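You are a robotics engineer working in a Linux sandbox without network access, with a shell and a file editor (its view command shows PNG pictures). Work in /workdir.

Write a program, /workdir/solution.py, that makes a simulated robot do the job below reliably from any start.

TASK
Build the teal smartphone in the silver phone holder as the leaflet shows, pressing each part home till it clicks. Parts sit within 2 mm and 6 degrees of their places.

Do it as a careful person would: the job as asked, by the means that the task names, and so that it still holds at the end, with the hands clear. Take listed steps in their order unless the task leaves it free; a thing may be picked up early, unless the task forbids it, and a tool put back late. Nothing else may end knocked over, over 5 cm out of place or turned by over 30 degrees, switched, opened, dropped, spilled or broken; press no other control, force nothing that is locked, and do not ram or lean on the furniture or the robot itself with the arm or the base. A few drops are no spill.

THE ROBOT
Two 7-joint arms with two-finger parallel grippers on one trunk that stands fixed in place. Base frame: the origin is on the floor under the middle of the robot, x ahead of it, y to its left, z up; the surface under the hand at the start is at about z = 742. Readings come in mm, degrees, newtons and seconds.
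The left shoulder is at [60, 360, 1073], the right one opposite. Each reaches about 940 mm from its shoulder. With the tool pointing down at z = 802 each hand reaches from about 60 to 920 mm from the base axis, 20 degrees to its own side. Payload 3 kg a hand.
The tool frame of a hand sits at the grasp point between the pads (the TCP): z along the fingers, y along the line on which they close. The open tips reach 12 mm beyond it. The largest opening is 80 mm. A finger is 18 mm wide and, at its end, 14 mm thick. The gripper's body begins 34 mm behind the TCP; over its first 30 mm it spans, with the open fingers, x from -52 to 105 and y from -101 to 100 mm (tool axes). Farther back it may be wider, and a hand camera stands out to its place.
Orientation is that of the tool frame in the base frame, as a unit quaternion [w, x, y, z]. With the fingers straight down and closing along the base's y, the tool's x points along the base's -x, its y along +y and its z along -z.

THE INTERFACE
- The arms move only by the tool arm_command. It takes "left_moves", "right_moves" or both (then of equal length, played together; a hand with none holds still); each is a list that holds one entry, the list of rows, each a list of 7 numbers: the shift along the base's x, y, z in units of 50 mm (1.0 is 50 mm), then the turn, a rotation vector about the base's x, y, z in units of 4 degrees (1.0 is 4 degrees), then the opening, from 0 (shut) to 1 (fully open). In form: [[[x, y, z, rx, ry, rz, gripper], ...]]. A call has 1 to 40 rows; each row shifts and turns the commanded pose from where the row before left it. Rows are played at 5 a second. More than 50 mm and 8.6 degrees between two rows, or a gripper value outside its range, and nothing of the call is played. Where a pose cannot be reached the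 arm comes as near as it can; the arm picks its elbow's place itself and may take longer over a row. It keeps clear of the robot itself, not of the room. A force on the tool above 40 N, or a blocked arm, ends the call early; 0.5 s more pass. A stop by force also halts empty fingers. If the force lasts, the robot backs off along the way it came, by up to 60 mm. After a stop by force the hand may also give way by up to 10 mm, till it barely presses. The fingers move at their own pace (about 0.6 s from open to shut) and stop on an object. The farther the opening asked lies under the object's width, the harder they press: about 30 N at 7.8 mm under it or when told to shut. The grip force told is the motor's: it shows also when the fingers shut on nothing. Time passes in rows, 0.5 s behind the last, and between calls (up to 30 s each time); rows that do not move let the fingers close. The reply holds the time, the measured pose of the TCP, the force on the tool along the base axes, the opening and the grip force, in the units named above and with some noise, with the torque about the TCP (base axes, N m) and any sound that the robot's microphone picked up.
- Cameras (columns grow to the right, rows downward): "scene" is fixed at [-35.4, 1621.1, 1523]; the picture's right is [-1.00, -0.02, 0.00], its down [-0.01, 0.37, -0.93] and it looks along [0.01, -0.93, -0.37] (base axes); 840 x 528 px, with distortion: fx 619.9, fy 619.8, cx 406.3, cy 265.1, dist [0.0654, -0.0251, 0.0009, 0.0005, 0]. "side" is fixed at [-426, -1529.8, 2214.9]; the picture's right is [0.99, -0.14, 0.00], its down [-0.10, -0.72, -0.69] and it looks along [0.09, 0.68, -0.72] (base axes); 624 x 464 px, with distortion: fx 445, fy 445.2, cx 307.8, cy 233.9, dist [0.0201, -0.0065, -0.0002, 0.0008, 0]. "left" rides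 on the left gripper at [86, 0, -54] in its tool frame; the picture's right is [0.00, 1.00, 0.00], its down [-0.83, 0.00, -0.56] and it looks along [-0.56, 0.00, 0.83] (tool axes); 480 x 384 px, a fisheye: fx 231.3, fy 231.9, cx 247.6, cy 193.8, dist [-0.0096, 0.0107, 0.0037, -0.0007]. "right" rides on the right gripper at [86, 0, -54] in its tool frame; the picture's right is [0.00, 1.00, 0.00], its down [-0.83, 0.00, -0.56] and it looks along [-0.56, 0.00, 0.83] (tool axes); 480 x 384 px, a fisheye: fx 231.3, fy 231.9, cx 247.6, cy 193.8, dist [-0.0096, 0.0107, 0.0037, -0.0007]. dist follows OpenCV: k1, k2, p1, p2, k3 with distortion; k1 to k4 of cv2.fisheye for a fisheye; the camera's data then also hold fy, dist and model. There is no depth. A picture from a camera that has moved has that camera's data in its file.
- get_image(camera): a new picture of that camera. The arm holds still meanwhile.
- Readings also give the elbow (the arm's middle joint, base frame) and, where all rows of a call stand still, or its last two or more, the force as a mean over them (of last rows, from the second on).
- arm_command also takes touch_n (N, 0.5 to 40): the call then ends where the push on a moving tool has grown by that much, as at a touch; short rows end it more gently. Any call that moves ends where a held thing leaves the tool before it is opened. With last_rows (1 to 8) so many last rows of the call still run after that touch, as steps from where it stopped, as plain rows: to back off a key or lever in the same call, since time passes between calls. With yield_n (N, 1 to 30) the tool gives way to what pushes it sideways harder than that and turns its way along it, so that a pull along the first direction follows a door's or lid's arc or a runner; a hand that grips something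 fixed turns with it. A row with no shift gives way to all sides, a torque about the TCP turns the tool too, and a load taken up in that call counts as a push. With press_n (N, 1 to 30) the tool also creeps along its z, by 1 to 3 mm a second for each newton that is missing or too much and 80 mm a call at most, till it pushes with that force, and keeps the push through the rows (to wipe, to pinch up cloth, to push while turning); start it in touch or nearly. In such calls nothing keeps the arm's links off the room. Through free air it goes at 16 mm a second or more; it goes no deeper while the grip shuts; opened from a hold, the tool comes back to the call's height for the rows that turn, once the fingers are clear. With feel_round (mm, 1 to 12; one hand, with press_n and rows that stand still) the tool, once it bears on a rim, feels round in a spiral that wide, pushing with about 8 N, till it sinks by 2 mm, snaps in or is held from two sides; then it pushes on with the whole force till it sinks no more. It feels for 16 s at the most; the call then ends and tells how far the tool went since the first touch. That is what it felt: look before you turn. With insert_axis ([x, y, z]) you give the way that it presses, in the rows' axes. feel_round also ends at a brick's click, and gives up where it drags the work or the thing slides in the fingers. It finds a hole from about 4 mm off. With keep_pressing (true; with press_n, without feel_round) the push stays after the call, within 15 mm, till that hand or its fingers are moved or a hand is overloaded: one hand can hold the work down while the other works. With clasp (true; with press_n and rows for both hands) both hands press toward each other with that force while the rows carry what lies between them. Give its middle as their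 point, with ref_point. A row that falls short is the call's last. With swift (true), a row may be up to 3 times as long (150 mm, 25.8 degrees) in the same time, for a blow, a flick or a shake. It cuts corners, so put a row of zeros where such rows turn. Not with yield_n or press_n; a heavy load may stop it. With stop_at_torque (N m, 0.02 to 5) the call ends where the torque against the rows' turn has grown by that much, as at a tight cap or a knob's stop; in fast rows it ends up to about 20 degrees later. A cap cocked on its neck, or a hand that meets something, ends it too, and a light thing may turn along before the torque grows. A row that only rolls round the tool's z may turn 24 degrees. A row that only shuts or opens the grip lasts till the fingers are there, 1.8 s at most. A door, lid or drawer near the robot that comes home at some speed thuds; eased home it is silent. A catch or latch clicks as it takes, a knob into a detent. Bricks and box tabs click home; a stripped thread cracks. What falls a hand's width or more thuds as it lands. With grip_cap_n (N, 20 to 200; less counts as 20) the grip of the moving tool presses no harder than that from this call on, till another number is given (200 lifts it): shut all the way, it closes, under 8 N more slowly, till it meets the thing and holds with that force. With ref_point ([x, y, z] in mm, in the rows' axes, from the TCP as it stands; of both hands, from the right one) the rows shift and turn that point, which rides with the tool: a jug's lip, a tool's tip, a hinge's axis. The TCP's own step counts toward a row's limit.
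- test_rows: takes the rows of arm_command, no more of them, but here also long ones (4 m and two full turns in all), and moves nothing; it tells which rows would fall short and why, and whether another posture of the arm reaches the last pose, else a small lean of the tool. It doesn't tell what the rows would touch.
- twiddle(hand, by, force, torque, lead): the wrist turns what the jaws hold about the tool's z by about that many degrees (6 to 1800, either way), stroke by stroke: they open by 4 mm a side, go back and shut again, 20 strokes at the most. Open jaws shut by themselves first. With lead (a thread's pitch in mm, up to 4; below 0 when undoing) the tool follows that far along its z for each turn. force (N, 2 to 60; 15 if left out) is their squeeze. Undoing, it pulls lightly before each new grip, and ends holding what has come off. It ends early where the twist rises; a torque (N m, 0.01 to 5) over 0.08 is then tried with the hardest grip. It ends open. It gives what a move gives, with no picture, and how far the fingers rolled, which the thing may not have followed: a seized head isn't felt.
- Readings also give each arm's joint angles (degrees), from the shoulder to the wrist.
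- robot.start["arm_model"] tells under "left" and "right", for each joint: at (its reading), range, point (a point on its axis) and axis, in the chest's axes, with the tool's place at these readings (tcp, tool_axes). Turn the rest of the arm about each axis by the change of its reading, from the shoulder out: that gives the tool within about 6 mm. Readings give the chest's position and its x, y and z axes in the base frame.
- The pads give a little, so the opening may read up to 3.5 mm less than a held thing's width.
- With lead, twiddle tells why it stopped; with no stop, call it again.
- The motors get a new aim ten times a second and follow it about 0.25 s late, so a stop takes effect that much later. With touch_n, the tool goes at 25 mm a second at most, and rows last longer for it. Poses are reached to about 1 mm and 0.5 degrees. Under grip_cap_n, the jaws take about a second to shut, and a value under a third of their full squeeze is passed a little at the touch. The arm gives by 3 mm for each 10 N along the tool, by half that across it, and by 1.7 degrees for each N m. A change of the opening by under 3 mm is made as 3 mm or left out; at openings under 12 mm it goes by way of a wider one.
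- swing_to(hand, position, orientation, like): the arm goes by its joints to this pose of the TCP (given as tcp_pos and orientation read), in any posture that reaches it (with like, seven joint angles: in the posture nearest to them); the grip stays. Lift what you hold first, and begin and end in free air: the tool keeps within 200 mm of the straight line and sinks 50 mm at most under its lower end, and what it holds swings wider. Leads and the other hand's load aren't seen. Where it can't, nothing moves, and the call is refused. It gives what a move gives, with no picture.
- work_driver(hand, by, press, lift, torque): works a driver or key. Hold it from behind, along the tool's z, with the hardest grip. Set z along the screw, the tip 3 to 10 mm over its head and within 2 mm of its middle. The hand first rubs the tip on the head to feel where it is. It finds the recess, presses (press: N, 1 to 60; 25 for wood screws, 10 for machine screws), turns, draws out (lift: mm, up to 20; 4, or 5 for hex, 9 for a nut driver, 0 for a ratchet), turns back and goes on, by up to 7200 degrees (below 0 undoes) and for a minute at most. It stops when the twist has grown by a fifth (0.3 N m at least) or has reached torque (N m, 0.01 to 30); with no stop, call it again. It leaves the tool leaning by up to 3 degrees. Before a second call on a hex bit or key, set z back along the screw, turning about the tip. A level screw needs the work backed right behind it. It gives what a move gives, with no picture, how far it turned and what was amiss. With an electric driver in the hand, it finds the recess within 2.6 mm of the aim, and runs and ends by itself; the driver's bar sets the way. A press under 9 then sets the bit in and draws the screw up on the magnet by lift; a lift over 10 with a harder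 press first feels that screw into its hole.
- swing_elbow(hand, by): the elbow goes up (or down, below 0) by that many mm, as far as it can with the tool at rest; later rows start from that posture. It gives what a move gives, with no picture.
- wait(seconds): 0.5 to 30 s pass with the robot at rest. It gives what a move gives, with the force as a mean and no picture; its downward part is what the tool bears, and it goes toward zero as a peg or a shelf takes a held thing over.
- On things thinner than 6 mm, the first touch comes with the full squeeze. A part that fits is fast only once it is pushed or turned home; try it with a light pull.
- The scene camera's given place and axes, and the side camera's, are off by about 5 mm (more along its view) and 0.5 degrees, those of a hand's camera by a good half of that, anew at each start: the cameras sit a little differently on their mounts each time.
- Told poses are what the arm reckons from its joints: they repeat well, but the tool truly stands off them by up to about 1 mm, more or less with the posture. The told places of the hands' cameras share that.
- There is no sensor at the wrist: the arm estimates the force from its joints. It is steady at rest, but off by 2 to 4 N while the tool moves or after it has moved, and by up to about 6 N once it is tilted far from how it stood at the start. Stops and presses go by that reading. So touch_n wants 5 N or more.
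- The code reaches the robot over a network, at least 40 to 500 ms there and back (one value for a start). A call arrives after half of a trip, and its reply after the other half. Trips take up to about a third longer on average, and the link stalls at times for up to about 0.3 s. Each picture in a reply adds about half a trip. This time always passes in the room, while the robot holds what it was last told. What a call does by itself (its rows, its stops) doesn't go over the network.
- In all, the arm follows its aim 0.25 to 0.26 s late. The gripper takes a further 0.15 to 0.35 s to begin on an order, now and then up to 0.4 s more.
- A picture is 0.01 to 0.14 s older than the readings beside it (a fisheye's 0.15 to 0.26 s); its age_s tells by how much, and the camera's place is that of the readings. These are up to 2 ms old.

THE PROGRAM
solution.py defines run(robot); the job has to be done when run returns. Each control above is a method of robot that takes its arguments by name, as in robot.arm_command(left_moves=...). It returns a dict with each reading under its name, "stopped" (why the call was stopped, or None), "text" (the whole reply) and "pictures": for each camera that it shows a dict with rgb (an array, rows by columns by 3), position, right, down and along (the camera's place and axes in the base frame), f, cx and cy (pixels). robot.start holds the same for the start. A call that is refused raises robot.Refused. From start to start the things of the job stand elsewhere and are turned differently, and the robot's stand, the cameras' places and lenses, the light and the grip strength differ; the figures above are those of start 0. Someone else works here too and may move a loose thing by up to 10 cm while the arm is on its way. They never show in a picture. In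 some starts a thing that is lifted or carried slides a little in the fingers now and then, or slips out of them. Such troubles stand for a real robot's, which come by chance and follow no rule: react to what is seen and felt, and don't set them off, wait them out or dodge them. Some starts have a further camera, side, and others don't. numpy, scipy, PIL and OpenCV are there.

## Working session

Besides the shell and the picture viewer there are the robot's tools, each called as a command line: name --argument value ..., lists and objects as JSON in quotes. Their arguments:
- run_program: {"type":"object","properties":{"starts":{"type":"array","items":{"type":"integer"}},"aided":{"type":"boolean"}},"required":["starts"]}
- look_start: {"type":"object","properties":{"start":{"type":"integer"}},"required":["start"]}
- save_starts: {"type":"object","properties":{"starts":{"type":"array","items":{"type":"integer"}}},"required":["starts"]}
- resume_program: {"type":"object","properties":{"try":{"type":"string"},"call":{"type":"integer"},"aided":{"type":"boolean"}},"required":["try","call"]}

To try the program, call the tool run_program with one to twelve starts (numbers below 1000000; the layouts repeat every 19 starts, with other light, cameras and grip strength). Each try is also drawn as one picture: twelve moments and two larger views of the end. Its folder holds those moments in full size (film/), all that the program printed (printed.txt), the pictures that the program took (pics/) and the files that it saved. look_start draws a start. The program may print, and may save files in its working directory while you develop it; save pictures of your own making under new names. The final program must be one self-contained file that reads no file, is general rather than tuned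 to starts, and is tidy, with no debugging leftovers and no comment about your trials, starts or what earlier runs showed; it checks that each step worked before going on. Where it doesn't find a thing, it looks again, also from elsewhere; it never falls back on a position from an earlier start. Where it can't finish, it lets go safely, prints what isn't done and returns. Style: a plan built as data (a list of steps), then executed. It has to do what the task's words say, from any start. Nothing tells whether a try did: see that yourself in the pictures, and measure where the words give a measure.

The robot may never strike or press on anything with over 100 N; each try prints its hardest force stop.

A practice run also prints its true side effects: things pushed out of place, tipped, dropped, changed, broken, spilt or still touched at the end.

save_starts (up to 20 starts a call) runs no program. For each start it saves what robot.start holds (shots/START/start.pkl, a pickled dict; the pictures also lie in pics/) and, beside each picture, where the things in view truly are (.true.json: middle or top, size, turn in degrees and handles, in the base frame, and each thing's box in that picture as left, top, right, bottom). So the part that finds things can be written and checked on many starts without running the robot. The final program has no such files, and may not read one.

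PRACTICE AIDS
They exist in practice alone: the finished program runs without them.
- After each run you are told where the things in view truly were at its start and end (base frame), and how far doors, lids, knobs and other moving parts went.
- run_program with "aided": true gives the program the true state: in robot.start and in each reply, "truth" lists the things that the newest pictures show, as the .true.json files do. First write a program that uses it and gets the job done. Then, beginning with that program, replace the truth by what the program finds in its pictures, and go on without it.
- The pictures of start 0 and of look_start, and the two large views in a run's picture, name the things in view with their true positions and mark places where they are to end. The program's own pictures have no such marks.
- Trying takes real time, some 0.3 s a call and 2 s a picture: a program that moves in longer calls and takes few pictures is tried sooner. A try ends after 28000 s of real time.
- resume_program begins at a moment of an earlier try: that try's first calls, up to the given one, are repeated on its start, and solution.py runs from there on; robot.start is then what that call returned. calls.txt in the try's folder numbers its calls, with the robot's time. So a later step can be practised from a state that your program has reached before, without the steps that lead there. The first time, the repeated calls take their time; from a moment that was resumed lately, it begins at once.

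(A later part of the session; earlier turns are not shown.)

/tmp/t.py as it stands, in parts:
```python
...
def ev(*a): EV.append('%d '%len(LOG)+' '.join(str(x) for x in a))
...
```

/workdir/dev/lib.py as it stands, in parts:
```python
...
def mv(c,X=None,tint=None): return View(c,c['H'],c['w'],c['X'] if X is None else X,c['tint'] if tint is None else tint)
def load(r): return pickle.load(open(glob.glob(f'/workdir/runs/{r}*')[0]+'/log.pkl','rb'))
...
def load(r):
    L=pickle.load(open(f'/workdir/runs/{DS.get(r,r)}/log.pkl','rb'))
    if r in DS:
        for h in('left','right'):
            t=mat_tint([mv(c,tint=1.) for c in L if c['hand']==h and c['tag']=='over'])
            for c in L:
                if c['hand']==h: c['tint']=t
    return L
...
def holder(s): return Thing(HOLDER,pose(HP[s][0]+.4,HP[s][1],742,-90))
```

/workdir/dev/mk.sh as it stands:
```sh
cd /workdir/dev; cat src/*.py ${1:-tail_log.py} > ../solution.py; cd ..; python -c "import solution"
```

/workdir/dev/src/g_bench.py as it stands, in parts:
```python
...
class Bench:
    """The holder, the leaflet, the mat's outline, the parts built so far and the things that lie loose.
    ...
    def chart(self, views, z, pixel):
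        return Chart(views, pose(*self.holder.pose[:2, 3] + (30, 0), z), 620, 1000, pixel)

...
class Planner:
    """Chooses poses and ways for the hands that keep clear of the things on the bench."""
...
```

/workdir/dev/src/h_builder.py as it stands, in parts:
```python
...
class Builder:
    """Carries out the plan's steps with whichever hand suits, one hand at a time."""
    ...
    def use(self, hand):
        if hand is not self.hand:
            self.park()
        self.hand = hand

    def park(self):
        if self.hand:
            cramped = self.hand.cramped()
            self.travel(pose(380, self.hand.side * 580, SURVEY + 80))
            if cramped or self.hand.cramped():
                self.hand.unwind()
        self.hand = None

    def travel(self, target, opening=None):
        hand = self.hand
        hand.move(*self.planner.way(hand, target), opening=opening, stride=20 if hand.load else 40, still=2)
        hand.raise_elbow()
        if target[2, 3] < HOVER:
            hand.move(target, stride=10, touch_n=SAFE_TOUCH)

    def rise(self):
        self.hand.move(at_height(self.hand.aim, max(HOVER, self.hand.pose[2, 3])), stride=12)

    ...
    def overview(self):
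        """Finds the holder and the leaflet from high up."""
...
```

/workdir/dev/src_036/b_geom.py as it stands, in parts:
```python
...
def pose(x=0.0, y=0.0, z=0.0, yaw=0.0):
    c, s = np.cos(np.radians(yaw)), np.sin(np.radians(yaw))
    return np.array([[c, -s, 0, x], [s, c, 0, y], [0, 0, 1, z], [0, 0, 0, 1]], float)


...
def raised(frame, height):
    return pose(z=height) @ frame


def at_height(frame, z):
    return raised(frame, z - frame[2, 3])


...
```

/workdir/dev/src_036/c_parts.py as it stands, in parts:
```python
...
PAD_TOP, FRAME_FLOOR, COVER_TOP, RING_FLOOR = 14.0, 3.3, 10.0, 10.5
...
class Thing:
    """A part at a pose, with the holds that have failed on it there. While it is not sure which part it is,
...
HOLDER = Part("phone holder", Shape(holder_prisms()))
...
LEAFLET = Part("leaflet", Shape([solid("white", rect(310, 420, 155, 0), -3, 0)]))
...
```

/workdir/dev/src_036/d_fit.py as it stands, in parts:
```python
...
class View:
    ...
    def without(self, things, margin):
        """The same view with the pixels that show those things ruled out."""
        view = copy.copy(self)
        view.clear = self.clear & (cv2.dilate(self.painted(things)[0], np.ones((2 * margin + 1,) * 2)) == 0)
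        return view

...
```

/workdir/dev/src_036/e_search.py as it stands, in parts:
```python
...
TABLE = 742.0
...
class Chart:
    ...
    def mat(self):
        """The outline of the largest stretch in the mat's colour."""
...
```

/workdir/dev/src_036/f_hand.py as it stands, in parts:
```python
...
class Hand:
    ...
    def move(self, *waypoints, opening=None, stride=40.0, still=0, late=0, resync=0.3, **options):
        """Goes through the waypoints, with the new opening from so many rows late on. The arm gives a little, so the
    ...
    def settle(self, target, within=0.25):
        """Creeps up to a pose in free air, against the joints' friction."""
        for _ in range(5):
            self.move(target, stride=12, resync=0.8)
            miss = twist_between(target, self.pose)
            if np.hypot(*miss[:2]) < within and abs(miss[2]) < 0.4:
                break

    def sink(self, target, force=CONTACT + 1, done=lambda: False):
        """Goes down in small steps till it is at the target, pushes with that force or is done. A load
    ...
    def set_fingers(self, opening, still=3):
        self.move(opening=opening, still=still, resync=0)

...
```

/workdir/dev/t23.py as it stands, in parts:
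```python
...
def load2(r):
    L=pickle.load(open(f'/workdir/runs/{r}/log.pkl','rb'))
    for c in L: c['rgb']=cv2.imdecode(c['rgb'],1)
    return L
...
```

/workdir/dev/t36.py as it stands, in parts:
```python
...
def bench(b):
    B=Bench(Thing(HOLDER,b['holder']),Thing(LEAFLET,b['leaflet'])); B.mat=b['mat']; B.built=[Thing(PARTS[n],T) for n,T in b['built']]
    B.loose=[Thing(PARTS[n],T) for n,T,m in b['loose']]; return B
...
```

run_program --starts '[21,28,30,34,36,31,46,25]' --aided true

```text
start 21: the program ran to its end; ended at 520 s after 260 calls; force stops 1, the hardest at 40 N; side effects: none; picture: runs/038_start21/film.png
truly, at the start (base frame, mm): phone frame middle [580.0, 172.0, 745.0], turned 120.0 degrees; main board middle [737.0, 28.0, 756.0], turned -87.0 degrees; charging board middle [511.0, -102.0, 745.0], turned 4.0 degrees; processor shield middle [540.0, -463.0, 744.0], turned 56.0 degrees; earpiece middle [493.0, 2.0, 745.0], turned -83.0 degrees; main camera middle [522.0, -171.0, 745.0], turned 63.0 degrees; wide camera middle [589.0, -470.0, 745.0], turned 24.0 degrees; zoom camera middle [708.0, -314.0, 745.0], turned 48.0 degrees; loudspeaker middle [536.0, -353.0, 745.0], turned -179.0 degrees; vibration unit middle [589.0, -60.0, 744.0], turned -1.0 degrees; slim battery middle [733.0, 118.0, 756.0], turned -87.0 degrees; back cover middle [618.0, 33.0, 748.0], turned 82.0 degrees; lens cap middle [756.0, -489.0, 744.0], turned -11.0 degrees; lens cap middle [481.0, -423.0, 743.0], turned 23.0 degrees; fingerprint reader middle [587.0, -356.0, 744.0], turned -129.0 degrees; board rest middle [737.0, 28.0, 747.0], turned -87.0 degrees
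truly, at the end (base frame, mm): phone frame middle [580.0, 172.0, 745.0], turned 120.0 degrees; main board middle [737.0, 28.0, 756.0], turned -87.0 degrees; charging board middle [511.0, -102.0, 745.0], turned 4.0 degrees; processor shield middle [540.0, -463.0, 744.0], turned 56.0 degrees; radio shield middle [869.0, -408.0, 744.0], turned 98.0 degrees; earpiece middle [493.0, 2.0, 745.0], turned -83.0 degrees; main camera middle [522.0, -171.0, 745.0], turned 63.0 degrees; wide camera middle [589.0, -470.0, 745.0], turned 24.0 degrees; zoom camera middle [708.0, -314.0, 745.0], turned 48.0 degrees; loudspeaker middle [536.0, -353.0, 745.0], turned -179.0 degrees; vibration unit middle [589.0, -60.0, 744.0], turned -1.0 degrees; headphone port middle [604.0, -598.0, 745.0], turned -41.0 degrees; slim battery middle [733.0, 118.0, 756.0], turned -87.0 degrees; back cover middle [618.0, 33.0, 748.0], turned 82.0 degrees; lens cap middle [478.0, -268.0, 742.0], turned 66.0 degrees; lens cap middle [476.0, -282.0, 746.0], turned 110.0 degrees
6 Counter({'ok': 5, 'check miss': 1})
 {} t 519.5 real 532 cpu 58

start 28: the program ran to its end; ended at 2678 s after 1880 calls; force stops 1, the hardest at 40 N; side effects: none; picture: runs/038_start28/film.png
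truly, at the start (base frame, mm): phone frame middle [617.0, 386.0, 745.0], turned -81.0 degrees; main board middle [763.0, 222.0, 756.0], turned -104.0 degrees; charging board middle [576.0, 298.0, 755.0], turned -63.0 degrees; processor shield middle [786.0, -386.0, 744.0], turned -72.0 degrees; radio shield middle [656.0, -110.0, 744.0], turned 144.0 degrees; earpiece middle [552.0, -77.0, 745.0], turned -44.0 degrees; main camera middle [561.0, -18.0, 745.0], turned 14.0 degrees; wide camera middle [735.0, -213.0, 745.0], turned -93.0 degrees; zoom camera middle [509.0, -290.0, 745.0], turned 164.0 degrees; loudspeaker middle [541.0, -213.0, 745.0], turned 163.0 degrees; vibration unit middle [650.0, 119.0, 744.0], turned -151.0 degrees; slim battery middle [784.0, 310.0, 756.0], turned -104.0 degrees; back cover middle [585.0, 268.0, 748.0], turned -115.0 degrees; lens cap middle [606.0, -261.0, 744.0], turned 98.0 degrees; lens cap middle [575.0, 186.0, 744.0], turned -172.0 degrees; lens cap middle [536.0, 27.0, 744.0], turned -7.0 degrees
truly, at the end (base frame, mm): phone frame middle [617.0, 386.0, 745.0], turned -81.0 degrees; main board middle [763.0, 222.0, 756.0], turned -104.0 degrees; charging board middle [576.0, 298.0, 755.0], turned -63.0 degrees; processor shield middle [786.0, -386.0, 744.0], turned -72.0 degrees; radio shield middle [656.0, -110.0, 744.0], turned 144.0 degrees; earpiece middle [552.0, -77.0, 745.0], turned -44.0 degrees; main camera middle [561.0, -18.0, 745.0], turned 14.0 degrees; wide camera middle [735.0, -213.0, 745.0], turned -93.0 degrees; zoom camera middle [509.0, -290.0, 745.0], turned 164.0 degrees; loudspeaker middle [576.0, -302.0, 745.0], turned 152.0 degrees; vibration unit middle [650.0, 119.0, 744.0], turned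 -151.0 degrees; slim battery middle [784.0, 310.0, 756.0], turned -104.0 degrees; back cover middle [585.0, 268.0, 748.0], turned -115.0 degrees; lens cap middle [483.0, -60.0, 744.0], turned -9.0 degrees; lens cap middle [575.0, 186.0, 744.0], turned -172.0 degrees; lens cap middle [489.0, -99.0, 744.0], turned -98.0 degrees
58 Counter({'ok': 52, 'check miss': 5, 'close stop': 1})
 {} t 2677.6 real 2128 cpu 128

start 30: the program ran to its end; ended at 2532 s after 1590 calls; force stops 1, the hardest at 40 N; side effects: none; picture: runs/038_start30/film.png
truly, at the start (base frame, mm): phone frame middle [611.0, 132.0, 745.0], turned -12.0 degrees; main board middle [756.0, 209.0, 756.0], turned -100.0 degrees; charging board middle [666.0, 58.0, 745.0], turned 143.0 degrees; processor shield middle [591.0, -179.0, 744.0], turned -45.0 degrees; radio shield middle [754.0, -107.0, 744.0], turned 158.0 degrees; earpiece middle [572.0, 34.0, 745.0], turned -74.0 degrees; main camera middle [788.0, -277.0, 745.0], turned 157.0 degrees; wide camera middle [788.0, -183.0, 745.0], turned 38.0 degrees; zoom camera middle [531.0, 16.0, 745.0], turned 163.0 degrees; loudspeaker middle [554.0, -240.0, 745.0], turned 160.0 degrees; vibration unit middle [623.0, -277.0, 744.0], turned 102.0 degrees; headphone port middle [676.0, -148.0, 745.0], turned -19.0 degrees; slim battery middle [772.0, 297.0, 756.0], turned -100.0 degrees; back cover middle [579.0, 303.0, 748.0], turned -135.0 degrees; lens cap middle [709.0, -202.0, 744.0], turned 8.0 degrees; lens cap middle [516.0, -210.0, 744.0], turned 143.0 degrees
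truly, at the end (base frame, mm): phone frame middle [611.0, 132.0, 745.0], turned -12.0 degrees; main board middle [756.0, 209.0, 756.0], turned -100.0 degrees; charging board middle [666.0, 58.0, 745.0], turned 143.0 degrees; processor shield middle [591.0, -179.0, 744.0], turned -45.0 degrees; radio shield middle [754.0, -107.0, 744.0], turned 158.0 degrees; earpiece middle [572.0, 34.0, 745.0], turned -74.0 degrees; main camera middle [788.0, -277.0, 745.0], turned 157.0 degrees; zoom camera middle [531.0, 16.0, 745.0], turned 163.0 degrees; loudspeaker middle [554.0, -240.0, 745.0], turned 160.0 degrees; vibration unit middle [623.0, -277.0, 744.0], turned 102.0 degrees; headphone port middle [676.0, -148.0, 745.0], turned -19.0 degrees; slim battery middle [772.0, 297.0, 756.0], turned -100.0 degrees; back cover middle [579.0, 303.0, 748.0], turned -135.0 degrees; lens cap middle [486.0, -194.0, 744.0], turned 43.0 degrees; lens cap middle [478.0, -152.0, 746.0], turned 1.0 degrees; lens cap middle [516.0, -210.0, 744.0], turned 143.0 degrees
50 Counter({'ok': 48, 'check miss': 1, 'close stop': 1})
 {} t 2531.5 real 2136 cpu 181

start 34: the program ran to its end; ended at 2510 s after 1934 calls; force stops 3, the hardest at 40 N; side effects: none; picture: runs/038_start34/film.png
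truly, at the start (base frame, mm): phone frame middle [602.0, 28.0, 745.0], turned 121.0 degrees; main board middle [749.0, 181.0, 756.0], turned -84.0 degrees; charging board middle [608.0, -147.0, 745.0], turned 156.0 degrees; processor shield middle [621.0, -269.0, 744.0], turned 18.0 degrees; radio shield middle [802.0, -270.0, 744.0], turned 63.0 degrees; earpiece middle [510.0, -338.0, 745.0], turned 157.0 degrees; main camera middle [635.0, -306.0, 745.0], turned 166.0 degrees; wide camera middle [595.0, -329.0, 745.0], turned -66.0 degrees; zoom camera middle [502.0, -96.0, 745.0], turned 102.0 degrees; loudspeaker middle [740.0, -194.0, 745.0], turned -171.0 degrees; vibration unit middle [692.0, -224.0, 744.0], turned 2.0 degrees; headphone port middle [497.0, -261.0, 745.0], turned 24.0 degrees; slim battery middle [740.0, 271.0, 756.0], turned -84.0 degrees; back cover middle [617.0, 234.0, 748.0], turned -1.0 degrees; lens cap middle [664.0, -398.0, 744.0], turned -5.0 degrees; lens cap middle [546.0, -246.0, 744.0], turned 163.0 degrees
truly, at the end (base frame, mm): phone frame middle [602.0, 28.0, 745.0], turned 121.0 degrees; main board middle [749.0, 181.0, 756.0], turned -84.0 degrees; charging board middle [608.0, -147.0, 745.0], turned 156.0 degrees; processor shield middle [621.0, -269.0, 744.0], turned 18.0 degrees; radio shield middle [802.0, -270.0, 744.0], turned 63.0 degrees; earpiece middle [510.0, -338.0, 745.0], turned 157.0 degrees; main camera middle [635.0, -306.0, 745.0], turned 166.0 degrees; wide camera middle [595.0, -329.0, 745.0], turned -66.0 degrees; zoom camera middle [502.0, -96.0, 745.0], turned 102.0 degrees; loudspeaker middle [740.0, -194.0, 745.0], turned -171.0 degrees; vibration unit middle [692.0, -224.0, 744.0],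 turned 2.0 degrees; headphone port middle [497.0, -261.0, 745.0], turned 24.0 degrees; slim battery middle [740.0, 271.0, 756.0], turned -84.0 degrees; back cover middle [617.0, 234.0, 748.0], turned -1.0 degrees; lens cap middle [664.0, -398.0, 744.0], turned -5.0 degrees; lens cap middle [486.0, -396.0, 744.0], turned 97.0 degrees
63 Counter({'ok': 60, 'feel stop': 3})
 {} t 2509.9 real 2121 cpu 133

start 36: the program ran to its end; ended at 2508 s after 1664 calls; force stops 10, the hardest at 40 N; side effects: none; picture: runs/038_start36/film.png
truly, at the start (base frame, mm): phone frame middle [568.0, 283.0, 745.0], turned 145.0 degrees; main board middle [688.0, 171.0, 756.0], turned -88.0 degrees; charging board middle [510.0, 142.0, 756.0], turned 60.0 degrees; processor shield middle [471.0, -221.0, 744.0], turned -24.0 degrees; radio shield middle [534.0, -194.0, 744.0], turned 41.0 degrees; earpiece middle [458.0, -123.0, 745.0], turned 175.0 degrees; main camera middle [501.0, -35.0, 745.0], turned -2.0 degrees; wide camera middle [536.0, -388.0, 745.0], turned 66.0 degrees; zoom camera middle [673.0, -386.0, 745.0], turned 78.0 degrees; loudspeaker middle [662.0, -190.0, 745.0], turned 165.0 degrees; slim battery middle [684.0, 261.0, 756.0], turned -88.0 degrees; back cover middle [520.0, 149.0, 748.0], turned -80.0 degrees; lens cap middle [576.0, -251.0, 744.0], turned 13.0 degrees; lens cap middle [431.0, -285.0, 743.0], turned -134.0 degrees; fingerprint reader middle [508.0, -337.0, 744.0], turned -64.0 degrees; board rest middle [688.0, 171.0, 747.0], turned -88.0 degrees
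truly, at the end (base frame, mm): phone frame middle [568.0, 283.0, 745.0], turned 145.0 degrees; main board middle [688.0, 171.0, 756.0], turned -88.0 degrees; charging board middle [510.0, 142.0, 756.0], turned 60.0 degrees; processor shield middle [471.0, -221.0, 744.0], turned -24.0 degrees; radio shield middle [534.0, -194.0, 744.0], turned 41.0 degrees; earpiece middle [458.0, -123.0, 745.0], turned 175.0 degrees; main camera middle [501.0, -35.0, 745.0], turned -2.0 degrees; wide camera middle [536.0, -388.0, 745.0], turned 66.0 degrees; zoom camera middle [673.0, -386.0, 745.0], turned 78.0 degrees; loudspeaker middle [662.0, -190.0, 745.0], turned 165.0 degrees; vibration unit middle [680.0, -157.0, 744.0], turned 17.0 degrees; slim battery middle [684.0, 261.0, 756.0], turned -88.0 degrees; back cover middle [520.0, 149.0, 748.0], turned -80.0 degrees; lens cap middle [427.0, -380.0, 742.0], turned -69.0 degrees; lens cap middle [431.0, -285.0, 743.0], turned -134.0 degrees; fingerprint reader middle [508.0, -337.0, 744.0], turned -64.0 degrees
55 Counter({'ok': 45, 'close stop': 7, 'feel stop': 3})
 {} t 2507.6 real 2108 cpu 182

start 31: the program ran to its end; ended at 837 s after 438 calls; force stops 0; side effects: none; picture: runs/038_start31/film.png
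truly, at the start (base frame, mm): phone frame middle [508.0, 35.0, 745.0], turned -94.0 degrees; main board middle [643.0, 171.0, 756.0], turned -95.0 degrees; charging board middle [428.0, 39.0, 748.0], turned -112.0 degrees; processor shield middle [640.0, -20.0, 744.0], turned 34.0 degrees; radio shield middle [630.0, -310.0, 744.0], turned -12.0 degrees; earpiece middle [715.0, -212.0, 745.0], turned 80.0 degrees; main camera middle [640.0, -223.0, 745.0], turned 79.0 degrees; wide camera middle [596.0, -154.0, 745.0], turned -128.0 degrees; zoom camera middle [404.0, -423.0, 745.0], turned -36.0 degrees; loudspeaker middle [591.0, -222.0, 745.0], turned -164.0 degrees; vibration unit middle [398.0, -148.0, 744.0], turned -84.0 degrees; headphone port middle [569.0, -166.0, 745.0], turned 3.0 degrees; slim battery middle [651.0, 261.0, 756.0], turned -95.0 degrees; back cover middle [491.0, 175.0, 748.0], turned 125.0 degrees; lens cap middle [571.0, -276.0, 744.0], turned 50.0 degrees; lens cap middle [632.0, -165.0, 744.0], turned 22.0 degrees
truly, at the end (base frame, mm): phone frame middle [508.0, 35.0, 745.0], turned -94.0 degrees; main board middle [643.0, 171.0, 756.0], turned -95.0 degrees; charging board middle [428.0, 39.0, 748.0], turned -112.0 degrees; processor shield middle [640.0, -20.0, 744.0], turned 34.0 degrees; radio shield middle [630.0, -310.0, 744.0], turned -12.0 degrees; earpiece middle [715.0, -212.0, 745.0], turned 80.0 degrees; main camera middle [640.0, -223.0, 745.0], turned 79.0 degrees; wide camera middle [596.0, -154.0, 745.0], turned -128.0 degrees; zoom camera middle [404.0, -423.0, 745.0], turned -36.0 degrees; loudspeaker middle [591.0, -222.0, 745.0], turned -164.0 degrees; vibration unit middle [398.0, -148.0, 744.0],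 turned -84.0 degrees; headphone port middle [569.0, -166.0, 745.0], turned 3.0 degrees; slim battery middle [651.0, 261.0, 756.0], turned -95.0 degrees; back cover middle [491.0, 175.0, 748.0], turned 125.0 degrees; lens cap middle [512.0, -226.0, 744.0], turned 57.0 degrees; lens cap middle [377.0, -282.0, 746.0], turned 1.0 degrees
11 Counter({'ok': 10, 'check miss': 1})
 {} t 835.8 real 727 cpu 77

start 46: the program ran to its end; ended at 2572 s after 1795 calls; force stops 4, the hardest at 40 N; side effects: sp lens2 on the floor; picture: runs/038_start46/film.png
truly, at the start (base frame, mm): phone frame middle [443.0, 70.0, 745.0], turned 151.0 degrees; main board middle [622.0, 194.0, 756.0], turned -96.0 degrees; charging board middle [510.0, -169.0, 745.0], turned -101.0 degrees; processor shield middle [421.0, -130.0, 744.0], turned -32.0 degrees; radio shield middle [529.0, -86.0, 744.0], turned 32.0 degrees; earpiece middle [450.0, -335.0, 745.0], turned 102.0 degrees; main camera middle [651.0, -297.0, 745.0], turned 81.0 degrees; wide camera middle [656.0, -369.0, 745.0], turned 18.0 degrees; zoom camera middle [714.0, -173.0, 745.0], turned 42.0 degrees; loudspeaker middle [590.0, -182.0, 745.0], turned 159.0 degrees; vibration unit middle [587.0, 31.0, 744.0], turned 59.0 degrees; headphone port middle [652.0, -212.0, 745.0], turned 57.0 degrees; slim battery middle [632.0, 283.0, 756.0], turned -96.0 degrees; back cover middle [474.0, 282.0, 748.0], turned 47.0 degrees; lens cap middle [593.0, -348.0, 744.0], turned -127.0 degrees; lens cap middle [636.0, -154.0, 744.0], turned 24.0 degrees
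truly, at the end (base frame, mm): phone frame middle [443.0, 70.0, 745.0], turned 151.0 degrees; main board middle [622.0, 194.0, 756.0], turned -96.0 degrees; charging board middle [510.0, -169.0, 745.0], turned -101.0 degrees; processor shield middle [421.0, -130.0, 744.0], turned -32.0 degrees; radio shield middle [529.0, -86.0, 744.0], turned 32.0 degrees; earpiece middle [450.0, -335.0, 745.0], turned 102.0 degrees; main camera middle [651.0, -297.0, 745.0], turned 81.0 degrees; wide camera middle [656.0, -369.0, 745.0], turned 18.0 degrees; zoom camera middle [714.0, -173.0, 745.0], turned 42.0 degrees; loudspeaker middle [590.0, -182.0, 745.0], turned 159.0 degrees; vibration unit middle [587.0, 31.0, 744.0], turned 59.0 degrees; headphone port middle [652.0, -212.0, 745.0], turned 57.0 degrees; slim battery middle [632.0, 283.0, 756.0], turned -96.0 degrees; back cover middle [474.0, 282.0, 748.0], turned 47.0 degrees; lens cap middle [388.0, -254.0, 744.0], turned -175.0 degrees; lens cap middle [236.0, 3.0, 2.0], turned -94.0 degrees
57 Counter({'ok': 52, 'close stop': 2, 'feel stop': 2, 'check miss': 1})
 {'thud': 1} t 2572.3 real 2123 cpu 203

start 25: the program ran to its end; ended at 406 s after 205 calls; force stops 0; side effects: none; picture: runs/038_start25/film.png
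truly, at the start (base frame, mm): phone frame middle [495.0, -61.0, 745.0], turned 84.0 degrees; main board middle [647.0, 80.0, 756.0], turned -82.0 degrees; charging board middle [544.0, -136.0, 753.0], turned -27.0 degrees; processor shield middle [640.0, -348.0, 744.0], turned 176.0 degrees; radio shield middle [683.0, -348.0, 744.0], turned -112.0 degrees; earpiece middle [578.0, -357.0, 745.0], turned 20.0 degrees; main camera middle [492.0, -271.0, 745.0], turned 160.0 degrees; wide camera middle [412.0, -129.0, 745.0], turned -149.0 degrees; zoom camera middle [492.0, -391.0, 745.0], turned 57.0 degrees; loudspeaker middle [488.0, -517.0, 745.0], turned 22.0 degrees; vibration unit middle [528.0, -302.0, 744.0], turned -75.0 degrees; headphone port middle [444.0, -196.0, 745.0], turned 141.0 degrees; slim battery middle [635.0, 169.0, 756.0], turned -82.0 degrees; back cover middle [473.0, 129.0, 748.0], turned 37.0 degrees; lens cap middle [442.0, -486.0, 744.0], turned -3.0 degrees; lens cap middle [520.0, -343.0, 744.0], turned -23.0 degrees
truly, at the end (base frame, mm): phone frame middle [495.0, -61.0, 745.0], turned 84.0 degrees; main board middle [647.0, 80.0, 756.0], turned -82.0 degrees; charging board middle [544.0, -136.0, 753.0], turned -27.0 degrees; processor shield middle [640.0, -348.0, 744.0], turned 176.0 degrees; radio shield middle [683.0, -348.0, 744.0], turned -112.0 degrees; earpiece middle [564.0, -449.0, 745.0], turned 17.0 degrees; main camera middle [492.0, -271.0, 745.0], turned 160.0 degrees; wide camera middle [412.0, -129.0, 745.0], turned -149.0 degrees; zoom camera middle [492.0, -391.0, 745.0], turned 57.0 degrees; loudspeaker middle [488.0, -517.0, 745.0], turned 22.0 degrees; vibration unit middle [528.0, -302.0, 744.0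], turned -75.0 degrees; headphone port middle [444.0, -196.0, 745.0], turned 141.0 degrees; slim battery middle [635.0, 169.0, 756.0], turned -82.0 degrees; back cover middle [473.0, 129.0, 748.0], turned 37.0 degrees; lens cap middle [378.0, -389.0, 742.0], turned 43.0 degrees; lens cap middle [413.0, -396.0, 744.0], turned 96.0 degrees
2 Counter({'ok': 1, 'check miss': 1})
 {} t 405.1 real 425 cpu 64
```

```bash
cd /workdir/dev; cat > t43.py <<'E'
import pickle,glob,collections,sys,numpy as np
R=[dict(r,run=f.split('/')[-2][4:]) for f in sorted(glob.glob(f'/workdir/runs/{sys.argv[1]}_*/R.pkl')) for r in pickle.load(open(f,'rb'))]
c=collections.defaultdict(collections.Counter)
for r in R:
    where='table' if r['foot'][0]<741 and r['tilt']<4 else 'tilt' if r['tilt']>=4 else 'mat'
    c[(where,r['shift'],'lo' if r.get('zc',0)<741.2 else 'hi',r['mode'])][r.get('out')]+=1
for k in sorted(c): print(k,dict(c[k]))
for r in R:
    if r.get('out')!='ok': print(r['run'],r['part'],'d',r['d'],'tilt',r['tilt'],r['foot'],'sh',r['shift'],r['mode'],'err',r['err'],r.get('out'),'w',r.get('w'),r.get('sq'),'zc %.1f gap %.1f'%(r.get('zc',0),r.get('gap',0)),'moved',r.get('moved'),r.get('tilt2'))
for m in sorted({r['mode'] for r in R}): print(m,np.nanpercentile([r.get('gap',np.nan) for r in R if r['mode']==m],[5,25,50,75,95]).round(2))
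print([(r['run'],r['later']) for r in R if 'later' in r])
E
python t43.py 038
```

```text
('mat', 0, 'hi', 'gap') {'ok': 21, 'feel stop': 1}
('mat', 0, 'hi', 'graze') {'ok': 14, 'feel stop': 1}
('mat', 3, 'hi', 'gap') {'ok': 14}
('mat', 3, 'hi', 'graze') {'ok': 10}
('mat', 6, 'hi', 'gap') {'ok': 22, 'feel stop': 1}
('mat', 6, 'hi', 'graze') {'ok': 19, 'close stop': 1, 'feel stop': 1}
('table', 0, 'hi', 'gap') {'check miss': 3, 'ok': 9, 'close stop': 3}
('table', 0, 'hi', 'graze') {'ok': 7, 'check miss': 1}
('table', 0, 'lo', 'gap') {'ok': 3}
('table', 3, 'hi', 'gap') {'ok': 1, 'close stop': 1}
('table', 3, 'hi', 'graze') {'ok': 1}
('table', 3, 'lo', 'gap') {'ok': 12}
('table', 3, 'lo', 'graze') {'ok': 10}
('table', 6, 'hi', 'graze') {'feel stop': 1}
('table', 6, 'lo', 'gap') {'ok': 13}
('table', 6, 'lo', 'graze') {'ok': 14, 'close stop': 2}
('tilt', 0, 'hi', 'gap') {'check miss': 1, 'ok': 18}
('tilt', 0, 'hi', 'graze') {'ok': 19, 'feel stop': 1, 'close stop': 1}
('tilt', 3, 'hi', 'gap') {'check miss': 1, 'ok': 16, 'feel stop': 1}
('tilt', 3, 'hi', 'graze') {'ok': 20, 'check miss': 2, 'close stop': 1}
('tilt', 3, 'lo', 'gap') {'ok': 3}
('tilt', 6, 'hi', 'gap') {'ok': 1}
('tilt', 6, 'hi', 'graze') {'feel stop': 1}
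('tilt', 6, 'lo', 'gap') {'ok': 11, 'close stop': 1, 'check miss': 1}
('tilt', 6, 'lo', 'graze') {'ok': 15, 'check miss': 1, 'close stop': 1}
start21 lens d -2 tilt 16 [739.0, 748.0] sh 0 gap err [-1.3, -0.5] check miss w 8.3 0.1 zc 742.0 gap 0.1 moved 5.0 93
start25 lens d -2 tilt 16 [739.0, 748.0] sh 3 gap err [-0.5, -1.0] check miss w 7.6 0.1 zc 742.0 gap 0.7 moved 5.0 93
start28 lens d -8 tilt 0 [740.0, 744.0] sh 0 gap err [-0.7, 0.0] check miss w 7.1 0.0 zc 742.0 gap 0.9 moved 1.4 0
start28 lens d -7 tilt 0 [740.0, 744.0] sh 0 gap err [-0.8, -0.0] check miss w 7.0 0.1 zc 742.0 gap 0.9 moved 1.0 0
start28 lens d -2 tilt 19 [739.0, 748.0] sh 3 graze err [-1.0, 0.2] check miss w 7.3 0.1 zc 742.0 gap -0.1 moved 13.0 0
start28 lens d -2 tilt 17 [740.0, 747.0] sh 6 gap err [-1.6, -0.5] close stop w 11.1 13.8 zc 739.9 gap 0.1 moved 2.0 17
start28 lens d -7 tilt 0 [740.0, 744.0] sh 0 graze err [-0.6, -0.7] check miss w 6.7 0.1 zc 742.0 gap 0.0 moved 2.2 0
start28 lens d -6 tilt 0 [740.0, 744.0] sh 0 gap err [-1.0, -0.6] check miss w 7.8 0.1 zc 742.0 gap 0.7 moved 0.0 0
start30 lens d -3 tilt 16 [739.0, 748.0] sh 6 graze err [-0.9, 0.3] check miss w 7.0 0.0 zc 740.1 gap 0.1 moved 4.0 93
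start30 lens d -2 tilt 16 [739.0, 748.0] sh 6 graze err [-1.7, -0.0] close stop w 10.8 17.5 zc 739.9 gap 0.0 moved 1.4 15
start31 lens d -2 tilt 17 [739.0, 748.0] sh 6 gap err [-1.3, 0.6] check miss w 6.6 0.2 zc 740.1 gap 0.4 moved 6.0 93
start34 lens d -5 tilt 11 [740.0, 746.0] sh 0 graze err [-1.3, 0.6] feel stop w 20.4 0.0 zc 742.0 gap nan moved 0.0 11
start34 lens d -2 tilt 18 [740.0, 748.0] sh 3 gap err [-1.0, 0.7] feel stop w 20.4 0.2 zc nan gap nan moved 0.0 18
start34 lens d 2 tilt 0 [742.0, 746.0] sh 0 gap err [-0.4, 0.6] feel stop w 20.0 0.0 zc nan gap nan moved 0.0 0
start36 lens d -10 tilt 0 [740.0, 744.0] sh 6 graze err [1.1, -0.1] feel stop w 20.0 0.1 zc nan gap nan moved 0.0 0
start36 lens d -8 tilt 0 [740.0, 744.0] sh 0 gap err [0.9, 0.1] close stop w 10.0 0.2 zc 741.7 gap 0.4 moved 6.3 0
start36 lens d -6 tilt 0 [740.0, 744.0] sh 0 gap err [1.1, -0.2] close stop w 10.2 0.1 zc 741.6 gap 0.9 moved 11.2 0
start36 lens d 3 tilt 0 [742.0, 746.0] sh 0 graze err [0.8, 0.2] feel stop w 19.8 0.0 zc nan gap nan moved 0.0 0
start36 lens d 1 tilt 0 [742.0, 746.0] sh 6 graze err [1.3, 0.4] close stop w 11.2 8.6 zc 741.6 gap 0.3 moved 1.4 0
start36 lens d -4 tilt 13 [739.0, 747.0] sh 3 graze err [0.7, -0.2] close stop w 10.8 16.9 zc 741.6 gap 0.1 moved 0.0 12
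start36 lens d -6 tilt 0 [740.0, 744.0] sh 3 gap err [0.9, 0.4] close stop w 6.6 0.0 zc 741.8 gap 0.7 moved 1.4 0
start36 lens d -10 tilt 0 [740.0, 744.0] sh 6 graze err [1.5, 0.4] close stop w 14.4 2.2 zc 739.8 gap -0.0 moved 1.4 0
start36 lens d -5 tilt 12 [739.0, 747.0] sh 6 graze err [0.8, -0.3] feel stop w 19.6 0.2 zc nan gap nan moved 0.0 12
start36 lens d -7 tilt 0 [740.0, 744.0] sh 6 graze err [0.9, -0.5] close stop w 19.4 0.1 zc 739.7 gap 0.0 moved 1.0 0
start46 lens d -3 tilt 16 [739.0, 748.0] sh 3 graze err [-0.0, 0.6] check miss w 7.0 0.1 zc 742.1 gap -0.0 moved 5.1 93
start46 lens d -4 tilt 13 [740.0, 747.0] sh 0 graze err [-0.8, 0.2] close stop w 10.8 16.6 zc 741.9 gap 0.1 moved 1.4 12
start46 lens d 2 tilt 0 [742.0, 746.0] sh 6 graze err [-0.2, 0.8] feel stop w 19.7 0.1 zc 742.0 gap nan moved 0.0 0
start46 lens d 5 tilt 0 [742.0, 746.0] sh 6 gap err [0.2, 0.0] feel stop w 20.0 0.0 zc nan gap nan moved 0.0 0
start46 lens d -8 tilt 0 [740.0, 744.0] sh 0 gap err [0.2, 0.8] close stop w 9.2 0.1 zc 742.0 gap 0.8 moved 7.0 0
gap [0.  0.3 0.6 0.8 0.9]
graze [-0.1  0.   0.1  0.2  0.5]
[('start21', 'ow 1 (right hand): the force on the tool passed it'), ('start31', 'ow 2 (right hand): the held thing left the tool; t'), ('start36', 'ow 2 (right hand): the held thing left the tool; t'), ('start36', 'ow 2 (right hand): the held thing left the tool; t')]
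```

```bash
cd /workdir/dev; cat >> t43.py <<'E'
c=collections.defaultdict(collections.Counter)
for r in R:
    if r['tilt']>=4 and 'feel' not in r.get('out','feel'): c[(r['tilt']>14,r['shift'])][r.get('out')]+=1
for k in sorted(c): print(k,dict(c[k]))
c=collections.defaultdict(collections.Counter)
for r in R:
    if 'feel' not in r.get('out','feel') and not (r['tilt']==0 and r['foot'][0]<741 and r['zc']>741.2): c[round(min(r['gap'],1)/.2)*2][r.get('out')]+=1
for k in sorted(c): print('gap',k,dict(c[k]))
print([(r['d'],r['tilt'],r.get('out')) for r in R if r['run']=='start46'])
E
python t43.py 038 | tail -13; grep -n -B6 -A3 thud ../runs/038_start46/events.txt | cut -c1-220
```

```text
(False, 3) {'ok': 25, 'close stop': 1}
(False, 6) {'ok': 21}
(True, 0) {'check miss': 1, 'ok': 16}
(True, 3) {'check miss': 3, 'ok': 14}
(True, 6) {'close stop': 2, 'ok': 6, 'check miss': 2}
gap -2 {'ok': 9}
gap 0 {'ok': 61, 'check miss': 2, 'close stop': 4}
gap 2 {'ok': 64, 'check miss': 2, 'close stop': 3}
gap 4 {'ok': 45, 'check miss': 1}
gap 6 {'check miss': 1, 'ok': 22}
gap 8 {'ok': 42}
gap 10 {'ok': 12}
[(-4, 13, 'ok'), (1, 0, 'ok'), (-6, 0, 'ok'), (-7, 0, 'ok'), (-2, 19, 'ok'), (6, 0, 'ok'), (6, 0, 'ok'), (3, 0, 'ok'), (-8, 0, 'ok'), (-3, 16, 'check miss'), (-3, 15, 'ok'), (-4, 13, 'ok'), (-5, 11, 'ok'), (-5, 12, 'ok'), (-7, 0, 'ok'), (-4, 13, 'close stop'), (-5, 12, 'ok'), (-4, 12, 'ok'), (4, 0, 'ok'), (3, 0, 'ok'), (2, 0, 'feel stop'), (2, 0, 'ok'), (1, 0, 'ok'), (3, 0, 'ok'), (1, 0, 'ok'), (-7, 0, 'ok'), (-6, 0, 'ok'), (-3, 15, 'ok'), (-2, 19, 'ok'), (-5, 12, 'ok'), (-3, 15, 'ok'), (-5, 12, 'ok'), (6, 0, 'ok'), (1, 0, 'ok'), (4, 0, 'ok'), (5, 0, 'feel stop'), (5, 0, 'ok'), (-3, 14, 'ok'), (-5, 11, 'ok'), (1, 0, 'ok'), (-5, 11, 'ok'), (-3, 16, 'ok'), (-12, 0, 'ok'), (-2, 16, 'ok'),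 (-5, 12, 'ok'), (-8, 0, 'ok'), (-7, 0, 'ok'), (-8, 0, 'close stop'), (-8, 0, 'ok'), (-8, 0, 'ok'), (-9, 0, 'ok'), (3, 0, 'ok'), (-5, 12, 'ok'), (5, 0, 'ok'), (-2, 17, 'ok'), (-4, 12, 'ok'), (-4, 14, 'ok')]
61-49    sink 9.2/0 8.0/-1 7.3/-0 6.0/0 4.5/1 4.1/3 4.1/5 xy [0.5 0.4] F [2. 2.]
62-49    sink 1.2/1 0.3/1 -0.6/1 xy [0.1 0. ] F [-1.  0.]
63-49    sink 3.8/1 2.2/1 1.3/0 1.1/3 0.8/7 xy [-0.2 -0.2] F [-1.  1.]
64-51   measure right lens c > lens cap True [-0.91, 1.04, 0.0] [380.4, -246.1, 742.0, -8.1, 0.2] ([381.0, -246.0], 740.0, -164.0, 13)
65-51    sink 9.0/0 8.2/1 6.6/0 5.4/-1 4.3/-0 4.1/3 4.1/6 xy [0.1 0.1] F [-1. -2.]
66-51    sink 2.1/0 -0.1/0 xy [0.8 0.3] F [0. 0.]
67:51   heard thud
68-51    sink 3.8/1 2.6/1 1.4/1 0.3/2 0.2/4 0.0/7 xy [ 0.2 -0.1] F [-1. -2.]
69-53   measure right lens c > lens cap True [-0.76, 1.4, 0.0] [379.1, -248.6, 742.0, 20.9, 0.1] ([380.0, -249.0], 740.0, -175.0, 11)
70-53    sink 9.4/-0 7.6/1 6.0/1 5.0/2 4.5/1 2.5/1 2.2/3 2.2/5 2.1/9 xy [ 0.9 -0. ] F [ 2. -0.]
```

```bash
cd /workdir/dev; cat > t44.py <<'E'
import pickle,glob,numpy as np,cv2
for f in sorted(glob.glob('/workdir/runs/03[67]*/log.pkl')):
    L=pickle.load(open(f,'rb')); b=L[-1]['bench']; m=b['mat']; hx,hy=b['holder'][:2,3]
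    X=round((hx-30)/50)*50+30; Y=round((hy-20)/50)*50+20
    I=lambda x,y: round(cv2.pointPolygonTest(m,(float(x),float(y)),True),1)
    print(f.split('/')[-2],X,Y,'near',[I(X-195,Y+d) for d in (-380,-200,0,200,380)],'right',[I(X+d,Y-415) for d in (-170,0,170)],'left',[I(X+d,Y+415) for d in (-170,0,170)])
E
python t44.py
```

```text
036_start57 630 -80 near [-2.5, -1.8, -1.1, -0.4, -0.1] right [0.5, 0.5, 0.5] left [-0.5, -0.5, -0.5]
036_start58 530 -130 near [-3.0, -3.0, -3.0, -3.0, -3.0] right [-1.0, 0.8, -0.0] left [-0.8, -0.8, -0.8]
036_start60 530 -80 near [-2.8, -2.0, -1.0, -0.5, -0.5] right [0.6, 0.6, 0.6] left [-0.4, 1.6, 1.1]
036_start61 530 -80 near [-1.4, -1.4, -1.4, -1.4, -1.4] right [0.0, 0.0, 0.0] left [-0.0, -0.0, -0.0]
036_start62 530 -180 near [-2.4, -2.4, -2.4, -2.4, -2.4] right [-0.5, 0.3, 0.3] left [-2.1, -0.3, -0.3]
036_start63 580 -180 near [-1.7, -1.7, -1.7, -1.7, -1.7] right [-1.3, -1.3, -2.2] left [1.3, 1.3, 1.3]
036_start65 580 -30 near [-2.0, -2.0, -2.0, -2.0, -2.0] right [-1.9, -0.8, -0.8] left [0.8, 0.8, 0.8]
036_start67 530 -30 near [-3.4, -3.4, -3.4, -3.4, -3.4] right [-0.7, 0.4, 0.4] left [-0.4, -0.4, -0.4]
036_start69 580 -80 near [-3.2, -3.2, -3.2, -3.2, -3.2] right [-2.0, -0.2, 0.3] left [-0.3, -0.3, -0.3]
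036_start70 530 20 near [-2.6, -2.6, -2.6, -2.6, -2.6] right [-2.2, -1.1, -0.1] left [-0.2, -0.2, -0.4]
036_start78 680 -180 near [-3.3, -3.3, -3.3, -3.3, -3.3] right [-0.5, -0.5, -0.5] left [0.5, 0.5, 0.5]
036_start97 680 -180 near [-0.3, -0.3, -0.3, -1.4, -2.6] right [-0.1, -0.1, -0.1] left [0.4, 2.6, 2.0]
037_start123 680 20 near [-3.2, -3.2, -3.2, -3.2, -3.2] right [-0.5, -0.5, -0.5] left [0.5, 0.5, 0.5]
037_start125 680 -30 near [-2.4, -1.8, -1.1, -0.5, 0.0] right [0.8, 0.8, 0.8] left [-0.8, -0.8, -0.8]
037_start128 530 -30 near [-1.6, -1.6, -1.6, -1.6, -1.6] right [-0.6, -1.0, -2.0] left [0.4, 0.4, -0.0]
037_start129 680 -80 near [-0.8, -0.8, -0.8, -1.1, -3.0] right [0.2, 0.2, 0.2] left [-0.2, -0.2, -0.2]
037_start130 530 -180 near [-3.3, -3.3, -3.3, -3.3, -3.3] right [-0.8, -0.8, -0.8] left [0.8, 0.8, 0.8]
037_start131 630 -80 near [-3.5, -3.5, -3.5, -3.5, -3.5] right [-2.2, -1.0, 0.2] left [-0.2, -0.9, -1.8]
037_start132 530 -80 near [-1.6, -1.0, -0.4, 0.3, 0.8] right [0.4, 0.4, 0.4] left [-0.4, -0.4, -0.4]
037_start135 680 -180 near [-0.9, -0.9, -0.9, -1.9, -3.2] right [-0.2, -0.2, -0.2] left [0.2, 0.2, 0.2]
037_start139 580 -180 near [-1.7, -1.7, -1.7, -1.7, -1.7] right [0.0, 0.0, 0.0] left [-0.0, -0.0, -0.0]
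037_start143 530 -30 near [-3.6, -3.6, -3.6, -3.6, -3.6] right [-0.2, -0.2, -0.2] left [-2.2, -1.3, -0.4]
037_start154 680 -180 near [-3.0, -3.0, -3.0, -3.0, -3.0] right [-0.8, -0.8, -0.8] left [-1.5, 0.3, 0.8]
037_start78 680 -180 near [-3.4, -3.4, -3.4, -3.4, -3.4] right [-0.5, -0.5, -0.5] left [0.5, 0.5, 0.5]
```

```bash
cd /workdir/dev; cat > x7.py <<'E'
def _run(robot):
    b=Builder(robot); b.bench=b.overview(); b.planner=Planner(b.bench)
    for b.hand in b.hands: b.park()
    b.use(b.hands[1]); hand=b.hand; rng=np.random.default_rng(1); G={}
    for i in range(48):
        mode=['below5','below3','above4','above3'][i%4]
        pad=b.bench.holder.pose@pose(rng.uniform(-5,5),rng.uniform(-35,20),PAD_TOP,90+rng.uniform(-50,50))
        try:
            b.travel(raised(pad,8),0); hand.settle(raised(pad,5)); hand.sink(raised(pad,-6)); zc=hand.pose[2,3]; n=0; tr=[]
            st=int(mode[-1])/10
            if mode[0]=='b':
                hand.move(raised(hand.aim,2),resync=0); tr.append(hand.pose[2,3]-zc)
                while hand.pose[2,3]<zc+0.35 and n<20: hand.move(raised(hand.aim,st),resync=0); n+=1; tr.append(hand.pose[2,3]-zc)
            else:
                hand.move(at_height(hand.aim,zc+2.5),resync=0); tr.append(hand.pose[2,3]-zc)
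                while hand.pose[2,3]>zc+0.9 and n<20: hand.move(raised(hand.aim,-st),resync=0); n+=1; tr.append(hand.pose[2,3]-zc)
            g=hand.pose[2,3]-zc; hand.set_fingers(0)
            G.setdefault(mode,[]).append((round(float(g),1),round(float(hand.pose[2,3]-zc),1),n)); ev(mode,np.round(tr,1),(hand.pose-pad)[:2,3].round(1))
        except Setback as e: G.setdefault('stop',[]).append(mode)
        b.rise()
    for k,v in G.items(): print(k,[x if k=='stop' else x[1] for x in sorted(v)],k!='stop' and np.mean([x[2] for x in v]).round(1))
    LOG.clear()
E
cat tail_log.py x7.py > /tmp/t.py; sh mk.sh /tmp/t.py
cat > t45.py <<'E'
from t23 import *
for r in sorted(glob.glob('/workdir/runs/037*'))[:12]:
    r=r.split('/')[-1]; L=load2(r); b=L[-1]['bench']; hx,hy=b['holder'][:2,3]; B=Bench(Thing(HOLDER,b['holder']),Thing(LEAFLET,b['leaflet']))
    V=[mv(c).without([B.leaflet],4) for c in [c for c in L if 'survey_all' in c['tag']][:15]]
    t0=time.time(); m=B.chart(V,TABLE,1.5).mat(); dt=time.time()-t0
    X=round((hx-30)/50)*50+30; Y=round((hy-20)/50)*50+20
    I=lambda x,y: round(cv2.pointPolygonTest(m,(float(x),float(y)),True),1)
    print(r,'near',[I(X-195,Y+d) for d in (-380,-200,0,200,380)],'right',[I(X+d,Y-415) for d in (-170,0,170)],'left',[I(X+d,Y+415) for d in (-170,0,170)],'%.1f'%dt)
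E
python t45.py
```

```text
037_start123 near [-2.7, -2.7, -2.7, -2.7, -2.7] right [3.3, 3.3, 3.3] left [3.8, 4.5, 5.2] 0.9
037_start125 near [-1.9, -1.5, -0.9, -0.5, -0.5] right [4.1, 5.2, 4.7] left [3.3, 3.3, 3.3] 1.0
037_start128 near [-1.4, -1.4, -1.4, -1.4, -1.4] right [2.1, 2.1, 2.1] left [3.4, 3.4, 3.4] 1.1
037_start129 near [-2.4, -2.4, -2.4, -2.4, -2.4] right [4.1, 4.7, 5.2] left [2.9, 2.9, 2.9] 0.7
037_start130 near [-2.9, -2.9, -2.9, -2.9, -2.9] right [3.3, 3.3, 3.3] left [5.2, 5.2, 4.8] 0.6
037_start131 near [-3.2, -2.7, -2.2, -1.8, -1.8] right [2.1, 3.6, 4.2] left [2.4, 2.4, 2.4] 0.6
037_start132 near [-1.4, -0.9, -0.3, 0.0, 0.0] right [3.1, 3.8, 4.5] left [2.5, 2.5, 2.5] 0.7
037_start135 near [-1.8, -1.2, -1.2, -2.2, -3.9] right [4.3, 4.3, 4.3] left [2.7, 2.7, 2.7] 0.9
037_start139 near [-1.2, -0.9, -0.5, -0.1, 0.2] right [2.5, 3.2, 3.8] left [3.0, 3.0, 3.0] 0.9
037_start143 near [-3.3, -2.7, -1.9, -2.5, -3.3] right [3.9, 4.6, 3.7] left [2.0, 2.6, 3.2] 0.9
037_start154 near [-2.1, -2.1, -2.1, -2.7, -3.5] right [2.4, 4.0, 4.7] left [3.6, 4.2, 4.7] 0.8
037_start78 near [-3.0, -3.0, -3.0, -3.0, -3.0] right [3.6, 3.6, 3.6] left [4.9, 4.9, 4.9] 0.9
```

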